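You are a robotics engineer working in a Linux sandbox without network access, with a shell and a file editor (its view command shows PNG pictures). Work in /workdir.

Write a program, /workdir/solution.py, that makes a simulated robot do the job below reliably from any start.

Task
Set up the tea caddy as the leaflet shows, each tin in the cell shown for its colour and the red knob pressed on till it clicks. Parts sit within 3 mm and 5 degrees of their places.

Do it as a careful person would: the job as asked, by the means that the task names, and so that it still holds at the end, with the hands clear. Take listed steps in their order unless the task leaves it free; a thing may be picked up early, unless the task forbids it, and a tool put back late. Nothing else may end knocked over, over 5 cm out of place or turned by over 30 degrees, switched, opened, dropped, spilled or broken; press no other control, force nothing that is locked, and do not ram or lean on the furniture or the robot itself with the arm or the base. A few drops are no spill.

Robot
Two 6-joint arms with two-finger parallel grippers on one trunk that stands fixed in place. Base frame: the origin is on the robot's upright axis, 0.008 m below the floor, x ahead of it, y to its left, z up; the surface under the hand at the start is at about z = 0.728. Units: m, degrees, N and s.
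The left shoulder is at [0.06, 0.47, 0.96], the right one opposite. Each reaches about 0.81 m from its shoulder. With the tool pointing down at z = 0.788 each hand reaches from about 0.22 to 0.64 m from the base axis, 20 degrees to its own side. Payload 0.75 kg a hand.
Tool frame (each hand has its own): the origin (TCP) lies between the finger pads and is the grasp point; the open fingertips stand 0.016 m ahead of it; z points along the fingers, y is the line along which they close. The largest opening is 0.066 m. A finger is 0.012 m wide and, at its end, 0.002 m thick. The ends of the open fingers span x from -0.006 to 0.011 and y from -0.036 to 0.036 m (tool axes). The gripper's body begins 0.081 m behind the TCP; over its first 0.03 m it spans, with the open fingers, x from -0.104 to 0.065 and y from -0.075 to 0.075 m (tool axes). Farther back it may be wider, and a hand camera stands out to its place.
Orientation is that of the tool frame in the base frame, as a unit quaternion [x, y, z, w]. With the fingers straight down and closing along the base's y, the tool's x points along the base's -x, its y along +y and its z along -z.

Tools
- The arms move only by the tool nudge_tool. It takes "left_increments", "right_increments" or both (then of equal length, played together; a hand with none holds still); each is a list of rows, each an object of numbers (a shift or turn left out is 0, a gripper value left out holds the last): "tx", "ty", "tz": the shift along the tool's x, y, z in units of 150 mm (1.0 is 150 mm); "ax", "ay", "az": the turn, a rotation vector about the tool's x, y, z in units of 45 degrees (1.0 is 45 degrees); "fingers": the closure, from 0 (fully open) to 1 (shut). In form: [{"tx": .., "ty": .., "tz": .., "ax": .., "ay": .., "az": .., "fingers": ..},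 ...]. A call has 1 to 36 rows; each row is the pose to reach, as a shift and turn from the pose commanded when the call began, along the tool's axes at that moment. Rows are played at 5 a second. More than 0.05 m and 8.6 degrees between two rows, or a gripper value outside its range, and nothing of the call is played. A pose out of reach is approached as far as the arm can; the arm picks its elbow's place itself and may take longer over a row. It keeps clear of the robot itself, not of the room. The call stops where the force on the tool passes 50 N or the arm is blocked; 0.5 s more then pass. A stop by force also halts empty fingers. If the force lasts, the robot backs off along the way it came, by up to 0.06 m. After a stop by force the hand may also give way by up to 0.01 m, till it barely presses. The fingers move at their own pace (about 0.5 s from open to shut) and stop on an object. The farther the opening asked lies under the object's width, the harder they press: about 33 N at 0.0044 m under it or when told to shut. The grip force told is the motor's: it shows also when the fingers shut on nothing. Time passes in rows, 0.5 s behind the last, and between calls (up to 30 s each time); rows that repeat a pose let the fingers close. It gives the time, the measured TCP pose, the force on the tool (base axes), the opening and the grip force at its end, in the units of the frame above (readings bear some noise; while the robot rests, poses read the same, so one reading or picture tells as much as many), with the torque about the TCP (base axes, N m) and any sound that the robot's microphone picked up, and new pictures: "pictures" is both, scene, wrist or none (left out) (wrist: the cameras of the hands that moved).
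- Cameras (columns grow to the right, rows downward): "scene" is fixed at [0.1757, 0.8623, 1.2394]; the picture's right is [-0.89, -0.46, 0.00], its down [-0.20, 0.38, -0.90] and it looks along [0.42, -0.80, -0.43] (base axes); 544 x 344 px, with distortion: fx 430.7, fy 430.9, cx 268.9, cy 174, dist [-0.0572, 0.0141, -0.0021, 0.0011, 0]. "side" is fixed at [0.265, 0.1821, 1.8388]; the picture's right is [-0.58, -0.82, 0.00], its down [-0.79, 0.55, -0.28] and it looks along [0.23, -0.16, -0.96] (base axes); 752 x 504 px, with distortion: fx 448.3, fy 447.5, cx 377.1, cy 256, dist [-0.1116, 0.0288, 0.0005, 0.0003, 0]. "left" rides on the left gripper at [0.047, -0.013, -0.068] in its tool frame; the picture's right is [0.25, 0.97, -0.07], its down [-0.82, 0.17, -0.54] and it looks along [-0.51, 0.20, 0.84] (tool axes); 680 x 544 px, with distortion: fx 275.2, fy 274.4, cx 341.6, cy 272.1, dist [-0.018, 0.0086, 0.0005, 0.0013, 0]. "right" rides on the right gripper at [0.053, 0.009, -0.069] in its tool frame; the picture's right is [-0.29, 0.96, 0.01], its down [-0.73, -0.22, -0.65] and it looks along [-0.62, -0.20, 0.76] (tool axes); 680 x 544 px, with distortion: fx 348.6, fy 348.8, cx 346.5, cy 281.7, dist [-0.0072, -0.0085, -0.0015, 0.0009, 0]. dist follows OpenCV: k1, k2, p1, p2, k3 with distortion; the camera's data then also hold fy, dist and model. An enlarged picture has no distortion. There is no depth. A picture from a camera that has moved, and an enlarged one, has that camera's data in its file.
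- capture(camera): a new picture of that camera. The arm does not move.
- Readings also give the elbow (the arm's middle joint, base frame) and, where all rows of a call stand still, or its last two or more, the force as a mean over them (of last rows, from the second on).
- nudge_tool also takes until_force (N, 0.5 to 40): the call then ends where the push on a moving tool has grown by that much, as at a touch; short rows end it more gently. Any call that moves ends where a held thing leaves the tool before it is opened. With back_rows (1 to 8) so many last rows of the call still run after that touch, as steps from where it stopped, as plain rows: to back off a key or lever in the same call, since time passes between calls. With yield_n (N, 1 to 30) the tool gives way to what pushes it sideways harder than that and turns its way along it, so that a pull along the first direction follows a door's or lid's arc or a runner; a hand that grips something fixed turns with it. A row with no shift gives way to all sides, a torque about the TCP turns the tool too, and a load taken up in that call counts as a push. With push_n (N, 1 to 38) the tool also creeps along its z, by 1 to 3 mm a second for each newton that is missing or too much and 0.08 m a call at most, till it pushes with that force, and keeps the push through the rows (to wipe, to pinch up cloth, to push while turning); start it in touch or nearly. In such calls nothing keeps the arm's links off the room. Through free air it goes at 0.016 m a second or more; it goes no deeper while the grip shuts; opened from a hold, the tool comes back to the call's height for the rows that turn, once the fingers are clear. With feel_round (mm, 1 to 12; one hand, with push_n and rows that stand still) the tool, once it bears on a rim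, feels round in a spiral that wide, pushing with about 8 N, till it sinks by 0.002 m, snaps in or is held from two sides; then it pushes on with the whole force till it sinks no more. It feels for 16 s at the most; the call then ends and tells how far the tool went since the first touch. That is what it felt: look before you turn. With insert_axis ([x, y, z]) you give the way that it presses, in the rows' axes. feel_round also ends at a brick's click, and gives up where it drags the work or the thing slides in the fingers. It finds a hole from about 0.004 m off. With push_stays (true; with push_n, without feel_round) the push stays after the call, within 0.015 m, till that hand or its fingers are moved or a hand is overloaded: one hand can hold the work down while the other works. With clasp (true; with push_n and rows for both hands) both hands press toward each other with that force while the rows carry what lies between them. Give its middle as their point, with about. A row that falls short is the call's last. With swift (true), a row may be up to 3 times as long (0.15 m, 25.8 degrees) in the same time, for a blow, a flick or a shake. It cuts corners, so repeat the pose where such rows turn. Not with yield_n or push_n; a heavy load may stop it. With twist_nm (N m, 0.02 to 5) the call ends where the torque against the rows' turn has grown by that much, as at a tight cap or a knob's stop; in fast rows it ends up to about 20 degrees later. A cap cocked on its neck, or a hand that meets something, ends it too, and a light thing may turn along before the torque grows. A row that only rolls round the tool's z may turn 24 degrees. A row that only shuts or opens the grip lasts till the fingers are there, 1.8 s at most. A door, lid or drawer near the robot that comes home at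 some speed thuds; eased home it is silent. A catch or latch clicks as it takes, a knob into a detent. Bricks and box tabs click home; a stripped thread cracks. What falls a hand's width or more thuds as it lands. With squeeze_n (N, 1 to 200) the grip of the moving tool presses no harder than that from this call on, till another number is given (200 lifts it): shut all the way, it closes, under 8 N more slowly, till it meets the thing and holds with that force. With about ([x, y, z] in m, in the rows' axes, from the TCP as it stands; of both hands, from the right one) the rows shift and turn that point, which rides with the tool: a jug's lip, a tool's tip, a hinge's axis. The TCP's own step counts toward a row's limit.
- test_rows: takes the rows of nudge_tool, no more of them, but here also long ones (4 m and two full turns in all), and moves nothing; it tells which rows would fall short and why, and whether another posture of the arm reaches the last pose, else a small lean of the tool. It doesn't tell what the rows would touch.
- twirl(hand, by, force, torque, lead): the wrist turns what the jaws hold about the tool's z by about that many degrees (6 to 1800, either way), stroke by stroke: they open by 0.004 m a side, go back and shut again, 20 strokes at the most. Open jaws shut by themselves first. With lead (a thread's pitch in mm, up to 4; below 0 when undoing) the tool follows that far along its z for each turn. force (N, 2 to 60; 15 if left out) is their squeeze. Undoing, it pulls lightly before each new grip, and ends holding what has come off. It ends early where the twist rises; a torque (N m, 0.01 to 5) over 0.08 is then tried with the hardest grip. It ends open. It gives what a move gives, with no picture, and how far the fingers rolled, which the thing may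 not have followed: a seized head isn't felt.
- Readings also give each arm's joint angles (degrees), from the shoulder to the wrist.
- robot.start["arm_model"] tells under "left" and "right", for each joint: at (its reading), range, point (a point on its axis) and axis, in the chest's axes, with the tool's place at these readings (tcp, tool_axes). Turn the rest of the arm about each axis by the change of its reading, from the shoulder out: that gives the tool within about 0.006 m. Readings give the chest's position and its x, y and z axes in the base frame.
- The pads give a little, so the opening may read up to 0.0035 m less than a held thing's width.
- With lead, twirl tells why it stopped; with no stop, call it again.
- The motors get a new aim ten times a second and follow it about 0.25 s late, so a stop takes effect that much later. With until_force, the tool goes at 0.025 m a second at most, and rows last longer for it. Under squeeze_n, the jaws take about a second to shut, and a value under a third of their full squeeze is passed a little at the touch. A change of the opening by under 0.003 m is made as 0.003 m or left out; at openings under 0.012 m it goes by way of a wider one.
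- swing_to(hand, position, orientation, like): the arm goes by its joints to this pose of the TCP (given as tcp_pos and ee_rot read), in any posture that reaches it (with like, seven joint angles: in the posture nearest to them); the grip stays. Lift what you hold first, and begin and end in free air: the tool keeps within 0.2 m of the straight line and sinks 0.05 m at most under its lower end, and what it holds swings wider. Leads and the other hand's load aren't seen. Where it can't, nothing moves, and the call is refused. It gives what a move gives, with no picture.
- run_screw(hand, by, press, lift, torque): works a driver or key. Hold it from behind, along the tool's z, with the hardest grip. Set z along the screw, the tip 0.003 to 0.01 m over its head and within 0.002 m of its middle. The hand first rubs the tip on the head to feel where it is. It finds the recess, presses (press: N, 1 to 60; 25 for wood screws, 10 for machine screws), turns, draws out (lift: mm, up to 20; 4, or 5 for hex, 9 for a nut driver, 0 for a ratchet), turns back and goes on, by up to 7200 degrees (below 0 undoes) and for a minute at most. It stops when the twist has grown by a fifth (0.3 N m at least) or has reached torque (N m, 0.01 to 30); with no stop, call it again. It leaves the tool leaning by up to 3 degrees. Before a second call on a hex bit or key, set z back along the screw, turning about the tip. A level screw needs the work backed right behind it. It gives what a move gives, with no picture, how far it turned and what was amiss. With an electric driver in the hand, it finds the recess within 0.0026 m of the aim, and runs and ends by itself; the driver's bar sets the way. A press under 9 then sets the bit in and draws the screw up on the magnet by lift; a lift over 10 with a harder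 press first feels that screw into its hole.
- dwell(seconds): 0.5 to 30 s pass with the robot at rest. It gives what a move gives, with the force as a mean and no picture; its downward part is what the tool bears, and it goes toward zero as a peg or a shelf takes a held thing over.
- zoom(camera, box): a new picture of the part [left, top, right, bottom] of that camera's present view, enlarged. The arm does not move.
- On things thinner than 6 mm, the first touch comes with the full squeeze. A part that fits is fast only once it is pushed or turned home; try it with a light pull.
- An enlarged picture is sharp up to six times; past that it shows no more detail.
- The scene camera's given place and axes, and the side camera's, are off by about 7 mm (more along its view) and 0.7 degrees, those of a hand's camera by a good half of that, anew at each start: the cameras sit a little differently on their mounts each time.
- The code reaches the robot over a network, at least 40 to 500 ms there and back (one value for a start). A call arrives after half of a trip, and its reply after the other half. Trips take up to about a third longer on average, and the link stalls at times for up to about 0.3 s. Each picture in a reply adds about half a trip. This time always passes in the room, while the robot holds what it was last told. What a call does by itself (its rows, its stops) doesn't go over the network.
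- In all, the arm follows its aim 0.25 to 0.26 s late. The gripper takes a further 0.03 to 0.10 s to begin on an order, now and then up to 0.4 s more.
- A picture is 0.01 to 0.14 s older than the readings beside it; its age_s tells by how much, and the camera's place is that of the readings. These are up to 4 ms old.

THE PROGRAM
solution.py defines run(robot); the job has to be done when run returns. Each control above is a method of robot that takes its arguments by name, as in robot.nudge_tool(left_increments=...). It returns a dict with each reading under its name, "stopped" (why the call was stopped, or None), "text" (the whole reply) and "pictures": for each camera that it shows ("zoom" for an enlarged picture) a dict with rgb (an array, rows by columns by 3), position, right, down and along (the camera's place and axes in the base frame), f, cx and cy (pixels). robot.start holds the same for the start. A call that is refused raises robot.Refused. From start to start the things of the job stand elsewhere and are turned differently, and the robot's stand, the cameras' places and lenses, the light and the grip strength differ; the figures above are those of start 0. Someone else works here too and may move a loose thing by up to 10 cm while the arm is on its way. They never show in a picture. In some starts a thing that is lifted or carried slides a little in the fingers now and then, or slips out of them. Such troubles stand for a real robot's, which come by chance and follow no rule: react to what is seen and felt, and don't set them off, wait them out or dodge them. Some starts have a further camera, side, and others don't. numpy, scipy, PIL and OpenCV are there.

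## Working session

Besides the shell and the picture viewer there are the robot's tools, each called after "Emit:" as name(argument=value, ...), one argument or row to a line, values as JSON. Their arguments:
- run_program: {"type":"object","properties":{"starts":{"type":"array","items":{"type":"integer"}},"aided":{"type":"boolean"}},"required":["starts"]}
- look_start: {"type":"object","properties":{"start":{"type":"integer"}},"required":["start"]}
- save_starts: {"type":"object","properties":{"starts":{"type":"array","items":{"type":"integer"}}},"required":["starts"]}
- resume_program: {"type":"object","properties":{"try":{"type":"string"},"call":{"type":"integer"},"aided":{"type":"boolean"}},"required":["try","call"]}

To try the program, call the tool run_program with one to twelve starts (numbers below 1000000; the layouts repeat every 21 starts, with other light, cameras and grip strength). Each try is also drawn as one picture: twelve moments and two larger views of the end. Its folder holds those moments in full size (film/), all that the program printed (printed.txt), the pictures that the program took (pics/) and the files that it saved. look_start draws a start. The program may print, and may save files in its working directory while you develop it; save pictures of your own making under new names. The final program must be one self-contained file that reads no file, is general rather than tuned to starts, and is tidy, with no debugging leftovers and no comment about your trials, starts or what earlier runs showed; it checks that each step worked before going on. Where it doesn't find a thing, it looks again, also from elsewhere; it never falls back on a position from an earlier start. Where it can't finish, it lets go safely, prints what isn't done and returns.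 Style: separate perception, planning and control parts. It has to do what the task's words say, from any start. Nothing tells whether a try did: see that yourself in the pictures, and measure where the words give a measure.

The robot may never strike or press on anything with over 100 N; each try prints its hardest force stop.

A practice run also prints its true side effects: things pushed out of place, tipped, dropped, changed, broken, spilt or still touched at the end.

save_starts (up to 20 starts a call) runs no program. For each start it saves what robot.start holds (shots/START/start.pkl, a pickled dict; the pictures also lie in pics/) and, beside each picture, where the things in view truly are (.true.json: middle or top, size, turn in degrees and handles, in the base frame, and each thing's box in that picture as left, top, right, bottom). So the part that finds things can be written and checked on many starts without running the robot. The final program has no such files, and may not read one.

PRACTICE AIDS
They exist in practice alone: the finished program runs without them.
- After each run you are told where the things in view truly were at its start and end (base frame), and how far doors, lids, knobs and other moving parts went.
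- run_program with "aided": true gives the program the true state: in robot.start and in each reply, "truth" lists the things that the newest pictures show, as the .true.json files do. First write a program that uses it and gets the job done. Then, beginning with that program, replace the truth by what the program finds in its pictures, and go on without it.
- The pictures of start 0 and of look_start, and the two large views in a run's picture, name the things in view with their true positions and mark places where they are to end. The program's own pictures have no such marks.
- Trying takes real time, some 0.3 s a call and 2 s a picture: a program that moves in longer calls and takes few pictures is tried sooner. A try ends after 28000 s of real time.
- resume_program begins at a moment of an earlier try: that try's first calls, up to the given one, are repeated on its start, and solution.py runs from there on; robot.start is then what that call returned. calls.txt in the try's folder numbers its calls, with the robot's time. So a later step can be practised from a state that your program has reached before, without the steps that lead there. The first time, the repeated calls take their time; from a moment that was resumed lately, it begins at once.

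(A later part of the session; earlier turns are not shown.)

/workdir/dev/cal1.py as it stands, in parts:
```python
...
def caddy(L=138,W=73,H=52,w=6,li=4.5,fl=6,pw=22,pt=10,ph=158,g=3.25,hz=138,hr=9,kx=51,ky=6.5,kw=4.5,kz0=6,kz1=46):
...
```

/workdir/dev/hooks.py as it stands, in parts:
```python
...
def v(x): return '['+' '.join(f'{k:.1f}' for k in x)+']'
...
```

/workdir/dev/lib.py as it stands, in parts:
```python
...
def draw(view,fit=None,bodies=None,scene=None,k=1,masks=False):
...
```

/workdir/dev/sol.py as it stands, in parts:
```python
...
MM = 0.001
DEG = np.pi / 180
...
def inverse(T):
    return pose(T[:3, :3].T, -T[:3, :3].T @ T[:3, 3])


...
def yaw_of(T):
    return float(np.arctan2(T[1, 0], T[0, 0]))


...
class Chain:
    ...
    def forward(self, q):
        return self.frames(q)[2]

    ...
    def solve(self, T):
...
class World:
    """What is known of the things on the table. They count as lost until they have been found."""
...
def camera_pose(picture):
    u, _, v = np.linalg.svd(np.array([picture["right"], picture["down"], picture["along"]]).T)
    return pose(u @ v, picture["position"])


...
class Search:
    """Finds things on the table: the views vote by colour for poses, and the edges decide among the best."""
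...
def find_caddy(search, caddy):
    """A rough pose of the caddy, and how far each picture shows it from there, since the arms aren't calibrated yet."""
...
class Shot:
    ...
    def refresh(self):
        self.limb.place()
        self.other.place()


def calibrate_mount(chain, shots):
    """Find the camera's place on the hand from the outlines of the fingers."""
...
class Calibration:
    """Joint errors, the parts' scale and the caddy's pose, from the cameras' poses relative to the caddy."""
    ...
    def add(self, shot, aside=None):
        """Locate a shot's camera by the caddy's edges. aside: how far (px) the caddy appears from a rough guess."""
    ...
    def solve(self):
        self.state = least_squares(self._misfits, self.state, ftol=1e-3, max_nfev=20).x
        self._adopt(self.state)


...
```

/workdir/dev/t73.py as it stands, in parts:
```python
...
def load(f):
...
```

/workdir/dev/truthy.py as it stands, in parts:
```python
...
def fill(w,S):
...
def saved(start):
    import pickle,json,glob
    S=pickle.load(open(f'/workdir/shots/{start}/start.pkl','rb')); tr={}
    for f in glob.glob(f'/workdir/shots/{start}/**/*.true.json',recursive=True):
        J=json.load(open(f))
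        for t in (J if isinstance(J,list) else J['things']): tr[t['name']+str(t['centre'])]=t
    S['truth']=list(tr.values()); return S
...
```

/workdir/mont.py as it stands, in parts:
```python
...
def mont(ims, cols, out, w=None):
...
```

```bash
cd /workdir/dev && cat t73.py | head -30; cat > t106.py <<'E'
from hooks import *
shots=pickle.load(open('/workdir/runs/058_start18/shots.pkl','rb'))[0][:18]
chains=list({s.limb.chain.name:s.limb.chain for s in shots}.values())
for c in chains:
    s=[s for s in shots if s.limb.chain is c]; print(c.name,v(c.offsets/DEG))
    c.offsets=c.offsets*0; c.sag=c.sag*0; c.mount=inverse(c.forward(s[0].limb.q))@camera_pose(s[0].picture); calibrate_mount(c,s)
w=World(); tw=fill(World(),saved(18))
for s in shots: s.refresh()
S=Search([s.view for s in shots],w); asides=find_caddy(S,w.caddy); print(v(w.caddy.p/MM),yaw_of(w.caddy.T)/DEG,'true',v(tw.caddy.p/MM),yaw_of(tw.caddy.T)/DEG)
mont([draw(s.view,bodies=[w.caddy]) for s in shots[2:7]+shots[11:16]],5,'/workdir/v/a.png',380)
cal=Calibration(chains,w.caddy)
for rough in (True,False,False):
    for s,a in zip(shots,asides): cal.add(s,a if rough else None)
    cal.solve()
    for s in shots: s.refresh()
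    print([k for k,s in enumerate(shots) if s in cal.sightings],[v(c.offsets/DEG) for c in chains],w.caddy.scale)
print([a if a is None else tuple(a) for a in asides])
E
python3 t106.py
```

```text
# cache calibrations; collect leaflet lid tones
from hooks import *
from multiprocessing import Pool
import os
def load(f):
    shots=pickle.load(open(f,'rb'))[0]; st=int(f.split('start')[-1].split('/')[0]); tw=fill(World(),saved(st%21)); c=f'/workdir/dev/cal/{st}.pkl'
    chains=list({s.limb.chain.name:s.limb.chain for s in shots}.values()); w=World()
    if not os.path.exists(c):
        for k in chains: k.offsets=k.sag=np.zeros(6)
        calibrate_arms(chains,shots,w); pickle.dump((shots,w.caddy.T,w.caddy.scale),open(c,'wb'))
    shots,T,w.caddy.scale=pickle.load(open(c,'rb')); w.caddy.put(T); w.caddy.lost=False; w.measure()
    A=w.caddy.T@inverse(tw.caddy.T)
    for b in [b for b in tw.things if b.parent is None]: b.put(A@b.T)
    return st,shots,w,tw
F=list({f.split('start')[-1]:f for f in sorted(glob.glob('/workdir/runs/0[2-9]*/shots.pkl')) if int(f[14:17])>=28}.values())
def one(f):
    st,shots,w,tw=load(f); L=[]; _r=sol.resemblance; _l=sol.linear_sum_assignment; last=[None]; C=[]
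    def r(t,c):
        if t.shape==(8,3): last[0]=t.copy()
        return _r(t,c)
    def l(m):
        a=_l(m); C.append(((-m)[a].min(),last[0])); return a
    sol.resemblance,sol.linear_sum_assignment=r,l
    for s in shots:
        C.clear(); o=read_leaflet(s.view,w)
        if o: L.append((o,*max(C,key=lambda c:c[0])))
    sol.resemblance,sol.linear_sum_assignment=_r,_l
    return st,L
if __name__=='__main__':
    R=Pool(2).map(one,F); pickle.dump(R,open('leaf.pkl','wb'))
left [0.0 0.0 0.0 0.0 0.0 0.0]
right [0.0 0.0 0.0 0.0 0.0 0.0]
[594.8 -129.0 725.0] -88.00000000000001 true [570.0 31.1 714.0] -91.0
[] ['[0.0 0.0 0.0 0.0 0.0 0.0]', '[0.0 0.0 0.0 0.0 0.0 0.0]'] 1.0
[] ['[0.0 0.0 0.0 0.0 0.0 0.0]', '[0.0 0.0 0.0 0.0 0.0 0.0]'] 1.0
[] ['[0.0 0.0 0.0 0.0 0.0 0.0]', '[0.0 0.0 0.0 0.0 0.0 0.0]'] 1.0
[(np.float64(40.0), np.float64(-28.0)), (np.float64(48.0), np.float64(48.0)), (np.float64(-8.0), np.float64(-48.0)), (np.float64(48.0), np.float64(-40.0)), (np.float64(48.0), np.float64(-8.0)), (np.float64(28.0), np.float64(-48.0)), (np.float64(40.0), np.float64(-48.0)), (np.float64(0.0), np.float64(-48.0)), (np.float64(28.0), np.float64(-24.0)), (np.float64(48.0), np.float64(-20.0)), (np.float64(-4.0), np.float64(-48.0)), (np.float64(48.0), np.float64(48.0)), (np.float64(48.0), np.float64(-32.0)), (np.float64(28.0), np.float64(-48.0)), (np.float64(48.0), np.float64(12.0)), (np.float64(48.0), np.float64(-12.0)), (np.float64(48.0), np.float64(48.0)), (np.float64(48.0), np.float64(-16.0))]
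```

View /workdir/v/a.png

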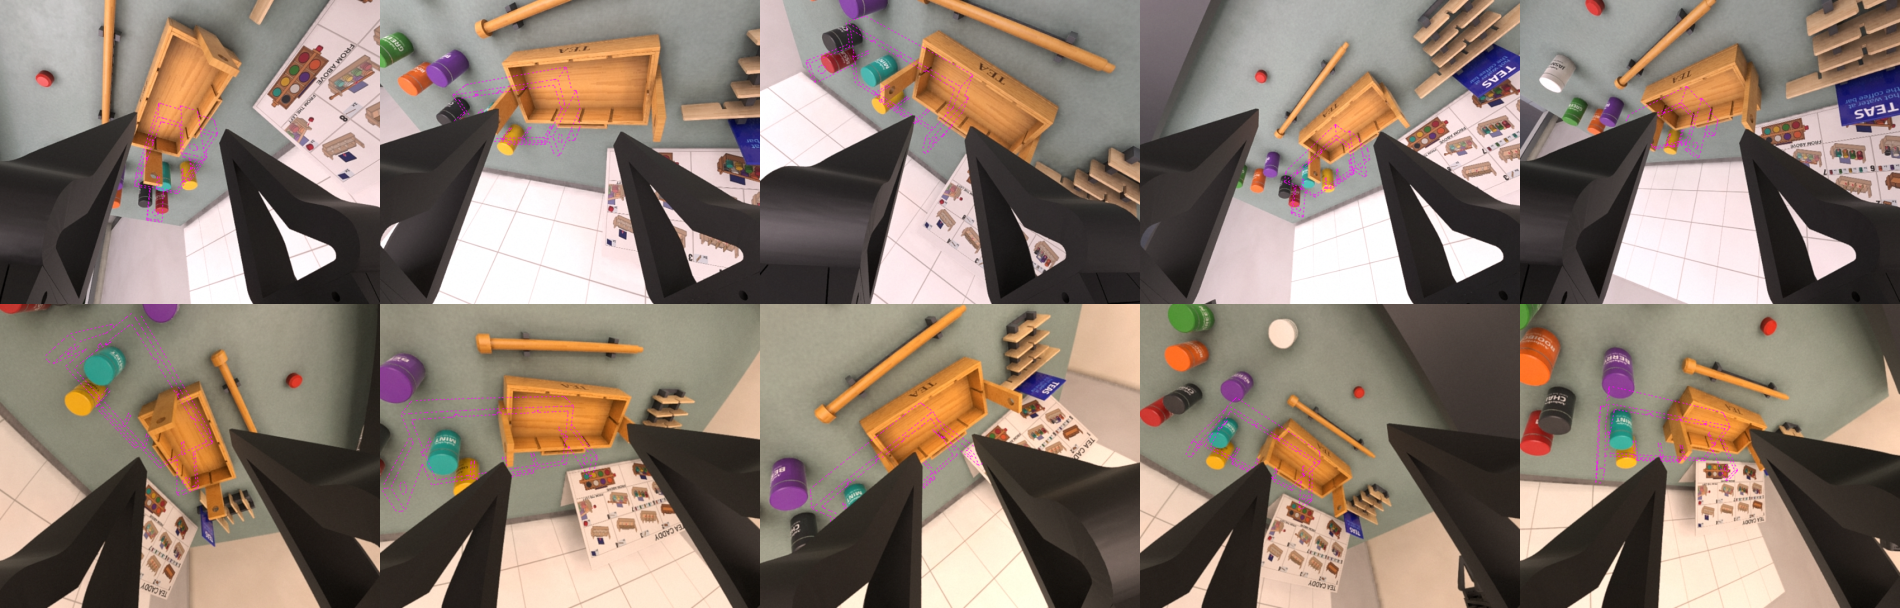

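```bash
cd /workdir; sed -n 1,315p src/f_finding.py
```

```text
# =============================================================================
# Perception: finding the things, and reading the leaflet
# =============================================================================

# For each colour, the ranges of log(red / green), log(green / blue) and log(brightness / the table's).
LIT = (-1.2, 9)
TONES = {
    "oak": ((0.26, 0.44), (0.38, 0.8), LIT), "birch": ((0.1, 0.19), (0.19, 0.34), LIT),
    "blue": ((-0.2, 0.15), (-1.6, -0.6), LIT), "red": ((0.78, 1.5), (-0.25, 0.6), LIT),
    "orange": ((0.56, 0.8), (0.4, 1.4), LIT), "yellow": ((0.05, 0.28), (0.85, 2.0), LIT),
    "green": ((-0.9, -0.4), (0.42, 0.95), LIT), "teal": ((-1.4, -0.6), (-0.12, 0.1), LIT),
    "purple": ((0.33, 0.75), (-1.2, -0.55), LIT), "white": ((0.01, 0.02), (0.02, 0.03), (0.2, 9)),
    "black": ((-0.01, 0), (-0.06, -0.02), (-9, -0.35)), "grey": ((0, 0), (0, 0), (-9, -0.45)),
}
CLEARLY, FAIRLY, FAINTLY = 0.8, 0.6, 0.35   # how well a thing's edges fit the pictures
LYING = pose(turn(Y * np.pi / 2))


def resemblance(tones, colour):
    """How much each tone looks like the colour, from 0 to 1."""
    softness = 0.07 + 0.05 * norm(CHROMA[colour])
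    misfit = (tones - np.clip(tones, *np.float32(TONES[colour]).T)) / np.float32([softness, softness, 0.1])
    return np.exp(-(misfit ** 2).sum(-1) / 2)


def pixel_grid(view, step):
    return np.stack(np.meshgrid(*(np.arange(n // step) * step + (step - 1) / 2 for n in view.size)), -1)


def tones_of(view, world):
    """The picture's chroma and brightness, balanced on the table top."""
    rgb = cv2.GaussianBlur(view.rgb, (3, 3), 0)
    tones = np.dstack([chroma(rgb), np.log(rgb.max(2) + np.float32(6))])
    pixels, eye = pixel_grid(view, 12).reshape(-1, 2), view.camera.p
    rays = view.rays(pixels)
    spots = eye + rays * (eye[2] - world.table) / np.maximum(-rays[:, 2:], 1e-3)
    bare = ((np.abs(spots[:, :2] - (0.48, 0)) < (0.25, 0.55)).all(1)
            & (first_hits(eye, spots, world.known + view.masks)[1] < 0))
    columns, rows = pixels[bare if bare.sum() > 30 else ...].astype(int).T
    return tones - np.median(tones[rows, columns], axis=0) + np.float32([*CHROMA["table"], 0])


def probes_of(body, stance, count=48):
    """Points in the body's upper part, and points close beside it, in its own frame."""
    shape = body.shape
    placed = apply(stance, shape.vertices)
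    lo, hi = placed.min(0) - (0.016, 0.016, 0), placed.max(0) + (0.016, 0.016, 0)
    lo[2] = hi[2] - (4 * MM if shape is TIN and stance[2, 2] > 0.5 else 0.7 * (hi[2] - lo[2]))
    points = np.random.default_rng(0).uniform(lo, hi, (3000, 3))
    beside = (hull_planes(placed[:, :2]) @ np.c_[points[:, :2], np.ones(len(points))].T).max(0)
    points = apply(inverse(stance), points)
    return [body.scale * points[chosen][:count]
            for chosen in (shape.distance(points) < 0, np.abs(beside - 0.01) < 0.005)]


class Search:
    """Finds things on the table: the views vote by colour for poses, and the edges decide among the best."""

    STEP = 6 * MM

    def __init__(self, views, world, middle=(0.52, 0), reach=(0.34, 0.66)):
        self.views, self.world = views, world
        self.tones = [cv2.resize(tones_of(view, world), None, fx=1 / 4, fy=1 / 4, interpolation=cv2.INTER_AREA)
                      for view in views]
        self.rays = [view.rays(pixel_grid(view, 4).reshape(-1, 2)) for view in views]
        self.depths = [np.where(self._paper(*seen), 0, np.inf) for seen in zip(views, self.tones, self.rays)]
        self.behind = [np.full(len(rays), "", "U8") for rays in self.rays]
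        spans = [np.arange(m - r - 0.12, m + r + 0.12, self.STEP) for m, r in zip(middle, reach)]
        self.grid = np.stack(np.meshgrid(*spans, indexing="ij"), -1)
        self.allowed = (np.abs(self.grid - middle[:2]) < reach).all(-1) & over_table(self.grid)
        self.levels = {}
        self.cover([world.trunk], masks=True)

    def _paper(self, view, tones, rays):
        """The white areas that are too large for a tin, with what is printed on them."""
        white = (resemblance(tones, "white") > 0.3).astype(np.uint8)
        labels = cv2.connectedComponents(white)[1]
        depth = (view.camera.p[2] - self.world.table) / np.maximum(-rays[:, 2], 0.2)
        large = np.bincount(labels.ravel(), (4 * depth / view.focal[0]) ** 2) > 0.02
        return cv2.morphologyEx(white * large[labels], cv2.MORPH_CLOSE, np.ones((13, 13))).ravel() > 0

    def cover(self, bodies, masks=False):
        """Note for each pixel how far away these bodies are, and their colour."""
        for view, rays, depth, behind in zip(self.views, self.rays, self.depths, self.behind):
            shown = [*bodies, *view.masks * masks]
            distance, index = first_hits(view.camera.p, view.camera.p + rays, shown)
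            nearer = distance < depth
            depth[nearer], behind[nearer] = distance[nearer], np.array([b.colour for b in shown])[index[nearer]]

    def likeness(self, colour):
        """For each view, how much each pixel speaks for the colour, and up to what depth it can tell."""
        for tones, depth, behind in zip(self.tones, self.depths, self.behind):
            tones, depth = tones.reshape(-1, 3), depth.copy()
            likeness = resemblance(tones, colour)
            for known in set(behind) - {""}:
                there = behind == known
                likeness[there] *= likeness[there] > resemblance(tones[there], known)
                if norm(np.subtract(CHROMA[known], CHROMA[colour])) < 0.1:
                    depth[there] = 0
            yield likeness, depth

    def sights(self, points):
        """For each view, the pixels of these points and how far away they are."""
        return [(np.where(view.holds(p), (p + 0.5) // 4 @ (1, view.size[0] // 4), 0).astype(np.int16),
                 np.where(view.holds(p), np.linalg.norm(points - view.camera.p, axis=-1), np.inf).astype(np.float16))
                for view in self.views for p in [view.project(points)]]

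    @staticmethod
    def votes(likeness, sights):
        """For each point, how many views show it in the colour, and how many show it at all."""
        seen = [(alike[cells], far < depth[cells]) for (alike, depth), (cells, far) in zip(likeness, sights)]
        return sum(alike * free for alike, free in seen), sum(free for _, free in seen)

    def share(self, likeness, level):
        """The share of the views in which each grid point at this level has the colour."""
        if level not in self.levels:
            height = np.full(self.allowed.shape, self.world.table + (level + 0.5) * self.STEP)
            self.levels[level] = self.sights(np.dstack([self.grid, height]))
        alike, shown = self.votes(likeness, self.levels[level])
        return alike / (1 + shown)

    def scores(self, body, stances):
        """How well the body's colour fits at each grid point; a stance is its pose over the table's origin."""
        share = cache(partial(self.share, list(self.likeness(body.colour))))
        scores = np.zeros((len(stances), *self.allowed.shape), np.float32)
        for probes, weight in zip(probes_of(body, stances[0]), (1, -0.8)):
            for stance, score in zip(stances, scores):
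                for x, y, z in apply(stance, probes) / self.STEP:
                    score += weight / len(probes) * np.roll(share(max(int(z), 0)), (-round(x), -round(y)), (0, 1))
        return scores

    def peaks(self, scores, stances, count=6):
        """The poses with the highest scores, some way apart."""
        scores = np.where(self.allowed, scores, -1)
        for _ in range(count):
            k, *cell = np.unravel_index(np.argmax(scores), scores.shape)
            spot = self.grid[tuple(cell)]
            yield shift((*spot, self.world.table)) @ stances[k]
            scores[:, np.linalg.norm(self.grid - spot, axis=-1) < 30 * MM] = -1
            if scores.max() < 0.08:
                return

    def gains(self, colour, point):
        """For each view, what each pixel is worth to the silhouette of a thing near this point."""
        return [np.float32((likeness - 0.4)
                           * ((depth > norm(point - view.camera.p)) | (depth > 0.1) & (likeness > 0.4)))
                .reshape(view.size[::-1] // 4) for view, (likeness, depth) in zip(self.views, self.likeness(colour))]

    def overlaps(self, bodies, gains, reach=0):
        """For each view, how well the silhouettes cover their colour when shifted, and the best shift (px)."""
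        solids = [body.outside(solid) for body in bodies for solid in body.shape.solids]
        points, ends = np.vstack(solids), np.cumsum(list(map(len, solids)))[:-1]
        for view, gain in zip(self.views, gains):
            silhouette = np.zeros(np.add(gain.shape, 2 * reach), np.float32)
            pixels = np.clip((view.project(points) + 0.5) / 4 + reach, -999, 999).astype(np.int32)
            for part in np.split(pixels, ends):
                cv2.fillConvexPoly(silhouette, cv2.convexHull(part), 1)
            scores = (cv2.matchTemplate(silhouette, gain, cv2.TM_CCORR) if reach
                      else (silhouette * gain).sum(keepdims=True))
            _, score, _, corner = cv2.minMaxLoc(scores)
            yield score, 4.0 * (reach - np.array(corner))

    def coverage(self, body, markers, point):
        """A function that tells for a pose of the body how well the markers' silhouettes cover their colours."""
        gains = {marker.colour: self.gains(marker.colour, point) for marker in markers}

        def score(T):
            body.put(T)
            return sum(score for colour in gains
                       for score, _ in self.overlaps([b for b in markers if b.colour == colour], gains[colour]))

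        return score

    @staticmethod
    def polish(body, T, score, freedoms=(0, 1, 5), steps=(12, 12, 6, 3)):
        """Shift and turn the body, on the table unless it has more freedoms, to where the score is best."""
        for step, freedom in itertools.product(steps, freedoms):
            move = np.eye(6)[freedom] * step * MM * (1 if freedom < 3 else 0.6 / body.shape.radius)
            middle = pose(turn(Z * yaw_of(T @ pose(turn(Z * np.pi / 2)))), apply(T, body.shape.centre * body.scale))
            T = max([middle @ twist(sign * move) @ inverse(middle) @ T for sign in (0, -1, 1)], key=score)
        return T

    def merit(self, body, T, spread):
        """Fit the body, with what it carries, from this pose on; 0 unless its edges are there."""
        group = self.world.group(body)
        body.put(T)
        fit = Fit(list(itertools.product(self.views, group)),
                  [b for b in self.world.things if not b.lost or b in group],
                  {body: spread_about(body, shift(body.middle), spread)}, (1, 0.6, 0.3, 0.1))
        count, share = fit.support()
        return fit.evidence() * (count > 15 and share > 0.35)

    def accept(self, body):
        sunk = max(self.world.table - body.bottom, 0)
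        body.put(shift(sunk * Z) @ body.T, self.world.carrier_of(body))
        for b in self.world.group(body):
            b.lost = False
        self.cover(self.world.group(body))

    def tumbled(self, body):
        """Poses for a thing that has come to rest on others: the caddy tilted, or a part in any way."""
        likeness = list(self.likeness(body.colour))
        cloud = np.array([np.maximum(self.share(likeness, level) - 0.4, 0) * self.allowed for level in range(26)])
        cloud = gaussian_filter(cloud, 0.35 * body.shape.radius / self.STEP, mode="constant")
        level, *cell = np.unravel_index(np.argmax(cloud), cloud.shape)
        point = np.r_[self.grid[tuple(cell)], self.world.table + (level + 0.5) * self.STEP]
        score = self.coverage(body, [body], point)
        turns = Rotation.random(400, 0)
        if body.shape is CADDY:
            turns = Rotation.from_rotvec(0.2 * turns.as_rotvec()) * Rotation.from_rotvec(-Z * np.pi / 2)
        poses = [pose(R, point) @ shift(-body.shape.centre * body.scale) for R in turns.as_matrix()]
        for count, steps in ((16, (24, 12)), (6, (24, 12, 12, 6)), (3, (12, 6, 6, 3, 3))):
            poses = [self.polish(body, T, score, range(6), steps) for T in sorted(poses, key=score)[-count:]]
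        return [T for T in poses if score(T) > 0]

    def guesses(self, body):
        """Batches of poses, their spreads and the lead that they need: on the table, then in a seat or anywhere."""
        def on_table(stances, spread):
            scores = self.scores(body, stances) * self.allowed
            for T in self.peaks(scores, stances) if scores.max() > 0.08 else ():
                if body.shape not in (TIN, KNOB):
                    T = self.polish(body, T, self.coverage(body, [body], apply(T, body.shape.centre)))
                yield T, spread

        seats = [(T, spreads((3, 3, 1), 0.5)) for T in self.world.vacancies(body)]
        for batch in itertools.zip_longest(*itertools.starmap(on_table, stances_of(body))):
            yield 1.02, filter(None, batch)
        if body.shape is not RACK:
            yield 1.1, seats + [(T, spreads(4, 5)) for T in self.tumbled(body)]

    def locate(self, body, least):
        """Take the best of the guesses; one that is clearly right and on the table ends the search."""
        def weigh(T, spread):
            merit = self.merit(body, T, spread) * plausibility(self.views, self.world, body, body.T)
            alike, shown = self.votes(likeness, self.sights(body.outside(body.shape.core)))
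            return merit * min(4 * alike.sum() / (1 + shown.sum()), 1)

        before, best, most, likeness = body.T, None, 0, list(self.likeness(body.colour))
        for margin, batch in self.guesses(body):
            least = max(least, margin * most)
            for guess, spread in batch:
                for T in [guess] if body.shape in (CADDY, RACK) else [guess, body.flipped(guess)]:
                    merit = weigh(T, spread)
                    if merit > max(1.02 * most, least):
                        best, most = body.T, merit
            if (most > (CLEARLY if body.shape in (TIN, KNOB) else 1.5 * CLEARLY)
                    and not self.world.carrier_of(body.copy_at(best))):
                break
        if most and body.shape is CARD:
            best = max((best, body.flipped(best)), key=lambda T: self.heading(body.copy_at(T)) + 2 * (T is best))
        body.put(best if most else before)
        if most:
            self.accept(body)

    def heading(self, card):
        """Above 0 where the views show lettering across the card's top, and below 0 where they show it blank."""
        rows = np.array([[(x, 0, z * CARD_HEIGHT) for x in range(-36, 37, 4)] for z in (0.74, 0.79, 0.84, 0.89)])
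        points, total = card.outside(rows * MM), 0
        for view in self.views:
            pixels = view.project(points)
            free = first_hits(view.camera.p, np.vstack(points), self.world.known + view.masks)[0] > 1
            shown = view.holds(pixels) & free.reshape(len(rows), -1)
            steps = np.abs(np.diff(np.log(view.colours(pixels).min(2) + 20.0)))
            facing = abs(unit(card.middle - view.camera.p) @ card.T[:3, 1])
            total += (facing > 0.3) * facing * (np.minimum(steps, 0.4) - 0.1)[shown[:, 1:] & shown[:, :-1]].sum()
        return total


def bore_sign(views, knob, scene):
    """Up to 1 where the views show the knob's dark bore in its place, down to -1 where they show that face blank."""
    points = knob.outside([[turn(Z * k * np.pi / 4) @ (radius, 0, -0.3) * MM for k in range(8)] for radius in (2, 10)])
    total, weight = 0, 0.2
    for view in views:
        facing, pixels = unit(knob.p - view.camera.p) @ knob.T[:3, 2], view.project(points)
        if (facing > 0.25 and view.holds(pixels).all()
                and first_hits(view.camera.p, np.vstack(points), scene + view.masks)[0].min() > 1):
            bore, face = np.log(view.colours(pixels)[..., 0] + 10.0)
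            total += facing * np.clip((np.percentile(face, 25) - np.median(bore)) / 0.2 - 1, -1, 1)
            weight += facing
    return total / weight


def plausibility(views, world, body, T):
    """Things seldom stand on their heads, and they neither float nor reach into the table or into one another."""
    ghost = body.copy_at(T)
    skin, core = ghost.outside(body.shape.skin), ghost.outside(body.shape.core)
    others = [other for other in world.known if other is not body]
    gaps = {other: min(other.distance(skin).min(), ghost.distance(other.outside(other.shape.skin)).min())
            for other in others}
    gaps[world.rest] = max(gaps.get(world.rest, 1) - 20 * MM, 0)   # its place is known only roughly
    gap = min(skin[:, 2].min() - world.table, 0 if len(world.missing) > 1 else 1, *gaps.values())
    overlap = sum(np.mean(other.distance(core) < 0) for other in others if other is not world.rest)
    way_up = (0.85 if T[2, 2] < -0.9 else 1) + (0.35 * bore_sign(views, ghost, others) if body.shape is KNOB else 0)
    return np.interp(abs(gap) / MM, (5, 14), (1, 0.5)) * np.interp(overlap, (0.15, 0.5), (1, 0)) * way_up


def stances_of(body):
    """Groups of poses in which the body can rest over the table's origin, each with the spreads of such a pose."""
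    def turned(T, rise=0.0, step=5, middle=0.0, span=180):
        T = shift((rise * MM * Z - apply(T, body.shape.centre) * (1, 1, 0)) * body.scale) @ T
        return [pose(turn(Z * (middle + yaw * DEG))) @ T for yaw in range(-span, span, step)]

    level, round_, askew = spreads((5, 5, 1), (0.1, 0.1, 3)), spreads((5, 5, 1), (0.1, 0.1, 0)), spreads(6, 4)
    if body.shape in (TIN, KNOB):
        radius = TIN_RADIUS if body.shape is TIN else KNOB_RADIUS
        return [([pose()], round_), (turned(LYING, radius, 15), spreads((5, 5, 1), (0.5, 0.5, 8)))]
    if body.shape is ROD:
        return [(turned(LYING, rise, 4), askew) for rise in (ROD_AXIS - 3, 11)]
    if body.shape in (SHORT, LONG, CARD):
        return [(turned(pose(turn(X * np.pi / 2)), PLATE / 2), level), (turned(pose(), span=90), askew)]
    return [(turned(pose(), middle=yaw_of(body.T), span=90), level)]
```

```bash
cd /workdir && cat dev/t106.py && grep -n "def find_caddy" -A60 src/f_finding.py
```

```text
from hooks import *
shots=pickle.load(open('/workdir/runs/058_start18/shots.pkl','rb'))[0][:18]
chains=list({s.limb.chain.name:s.limb.chain for s in shots}.values())
for c in chains:
    s=[s for s in shots if s.limb.chain is c]; print(c.name,v(c.offsets/DEG))
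    c.offsets=c.offsets*0; c.sag=c.sag*0; c.mount=inverse(c.forward(s[0].limb.q))@camera_pose(s[0].picture); calibrate_mount(c,s)
w=World(); tw=fill(World(),saved(18))
for s in shots: s.refresh()
S=Search([s.view for s in shots],w); asides=find_caddy(S,w.caddy); print(v(w.caddy.p/MM),yaw_of(w.caddy.T)/DEG,'true',v(tw.caddy.p/MM),yaw_of(tw.caddy.T)/DEG)
mont([draw(s.view,bodies=[w.caddy]) for s in shots[2:7]+shots[11:16]],5,'/workdir/v/a.png',380)
cal=Calibration(chains,w.caddy)
for rough in (True,False,False):
    for s,a in zip(shots,asides): cal.add(s,a if rough else None)
    cal.solve()
    for s in shots: s.refresh()
    print([k for k,s in enumerate(shots) if s in cal.sightings],[v(c.offsets/DEG) for c in chains],w.caddy.scale)
print([a if a is None else tuple(a) for a in asides])
316:def find_caddy(search, caddy):
317-    """A rough pose of the caddy, and how far each picture shows it from there, since the arms aren't calibrated yet."""
318-    def overlaps(T):
319-        caddy.put(T)
320-        return list(zip(*search.overlaps([caddy], gains, 12)))
321-
322-    stances = stances_of(caddy)[0][0]
323-    voted = next(search.peaks(search.scores(caddy, stances), stances))
324-    gains = search.gains(caddy.colour, voted[:3, 3])
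325-    best = max([voted @ pose(turn(Z * yaw * DEG)) for yaw in range(-40, 41, 4)], key=lambda T: sum(overlaps(T)[0]))
326-    return overlaps(best)[1]
327-
328-
329-def find_rack(search, rack, plates):
330-    """Find the rack by its plates, and which slots hold the long divider and the card while all are there."""
331-    (stances, spread), before, slots = stances_of(rack)[0], rack.T, search.world.slots
332-    orders = [[plate.local for plate in plates]]
333-    if len(plates) == len(slots):
334-        orders = [[slots[k] for k in order]
335-                  for order in itertools.permutations(range(5)) if order[0] < order[1] < order[2]]
336-    kinds = {plate.shape: plate for plate in plates}
337-    maps = {shape: search.scores(plate, [T @ slots[2] for T in stances]) for shape, plate in kinds.items()}
338-
339-    def scores(order):
340-        return np.array([sum(np.roll(maps[plate.shape][k],
341-                                     -np.round((T @ slot)[:2, 3] / search.STEP).astype(int), (0, 1))
342-                             for plate, slot in zip(plates, order)) for k, T in enumerate(stances)])
343-
344-    def merit(order):
345-        for plate, slot in zip(plates, order):
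346-            plate.local = slot
347-        voted = next(search.peaks(scores(order), stances))
348-        return search.merit(rack, search.polish(rack, voted, search.coverage(rack, plates, voted[:3, 3])), spread)
349-
350-    if merit(max(sorted(orders, key=lambda order: scores(order).max())[-2:], key=merit)):
351-        group = [rack, *plates]
352-        Fit(list(itertools.product(search.views, group)), search.world.known + group,
353-            {rack: 0.5 * spread, **dict.fromkeys(plates, spreads((10, 0.3, 0.3), 0.2))}, (1, 0.6, 0.3, 0.1))
354-        search.accept(rack)
355-    else:
356-        rack.put(before)
357-
358-
359-def find_bare_rack(search, rack, plates, least):
360-    """Plates may have slid in their slots or left them: find the rack by itself, so that each can be sought alone."""
361-    places = [plate.local for plate in plates]
362-    for plate in plates:
363-        plate.put(plate.T)
364-    search.locate(rack, least)
365-    for plate, place in zip(plates, places):
366-        plate.put(rack.T @ place, rack if rack.lost else None)
367-
368-
369-def find_lost(search, world, least):
370-    """Search for all things whose places aren't known, the clear ones first."""
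371-    search.cover(world.known)
372-    for level in (CLEARLY, least) if len(world.missing) > 1 else (least,):
373-        for body in world.missing:
374-            plates = world.group(world.rack)[1:]
375-            if body is world.rack and plates:
376-                find_rack(search, body, plates)
```

```bash
cd /workdir && grep -n "def settle" -A60 src/i_control.py
```

```text
160:    def settle(self, arm, goal, within=1.2 * MM, points=PINCH, step=6 * MM, tries=6):
161-        """Go straight to the goal, and correct until the given points of the tool are there or it touches down."""
162-        for done in range(tries):
163-            miss = np.linalg.norm(apply(goal, points) - apply(arm.tool.T, points), axis=-1).max()
164-            touching = done and self.bears(arm)
165-            if (done >= 2 or touching) and miss > 9 * MM:
166-                arm.forget_leads()
167-                self.reset_aim(arm)
168-                raise Stopped(f"something is in the {arm.name} hand's way")
169-            if touching:
170-                return self.relax(arm)
171-            if miss < within and norm(difference(goal, arm.tool.T)[3:]) < 0.8 * DEG:
172-                return
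173-            self.follow({arm: arm.line(goal, step)})
174-
175-    def feed(self, arm, goal, way, point=PINCH, force=3.0, stride=12 * MM):
176-        """Advance along `way` to the goal in growing steps, pressing with the force (N) on whatever blocks.
177-
178-        Returns the distance that is left.
179-        """
180-        def miss():
181-            return apply(goal, point) - apply(arm.tool.T, point)
182-
183-        step, stalls, aside = 4 * MM, 0, np.zeros(3)
184-        while miss() @ way > MM and stalls < 2:
185-            before = miss() @ way
186-            aimed = max(before - step, 0)
187-            self.play({arm: arm.aims_for(arm.line(shift(aside - aimed * way) @ goal, 5 * MM))})
188-            left = miss() @ way
189-            if left - aimed < min(2.5 * MM, max(0.6 * (before - aimed), MM)):
190-                step, stalls = min(1.5 * step, stride), 0
191-                aside = np.clip(aside + 0.35 * (miss() - left * way), -2 * MM, 2 * MM)
192-            else:
193-                self.play({arm: [arm.pressing_aim(force * (1 + stalls / 2) * way, point)] * 2})
194-                step, stalls = 3 * MM, stalls + 1 + (aimed == 0) if before - miss() @ way < 1.5 * MM else 0
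195-        return miss() @ way
196-
197-    def set_down(self, heights):
198-        """Lower each hand to its height, or until its load comes to rest on something."""
199-        goals = {arm: pose(arm.tool.T[:3, :3], (*arm.tool.p[:2], height)) for arm, height in heights.items()}
200-        fall = max((arm.tool.p[2] - height for arm, height in heights.items()), default=0)
201-        for rise in np.arange(-2 * MM, fall - 4 * MM, 9 * MM)[::-1]:
202-            goals = {arm: goal for arm, goal in goals.items() if not self.bears(arm)}
203-            if goals:
204-                self.follow({arm: arm.line(shift(rise * Z) @ goal, 4 * MM) for arm, goal in goals.items()})
205-
206-    def grip(self, widths):
207-        self.play({arm: [arm.aim] * 2 for arm in widths}, widths)
208-
209-    def relax(self, *arms):
210-        """Stop pressing: bring the aim back to where the joints stand."""
211-        self.ease({arm: arm.slack_aim() for arm in arms})
212-
213-    def ease(self, aims):
214-        rows = int(max(np.abs(aim - arm.aim).max() for arm, aim in aims.items()) / DEG) + 2
215-        self.play({arm: list(np.linspace(arm.aim, aim, rows + 1)[1:]) for arm, aim in aims.items()})
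```

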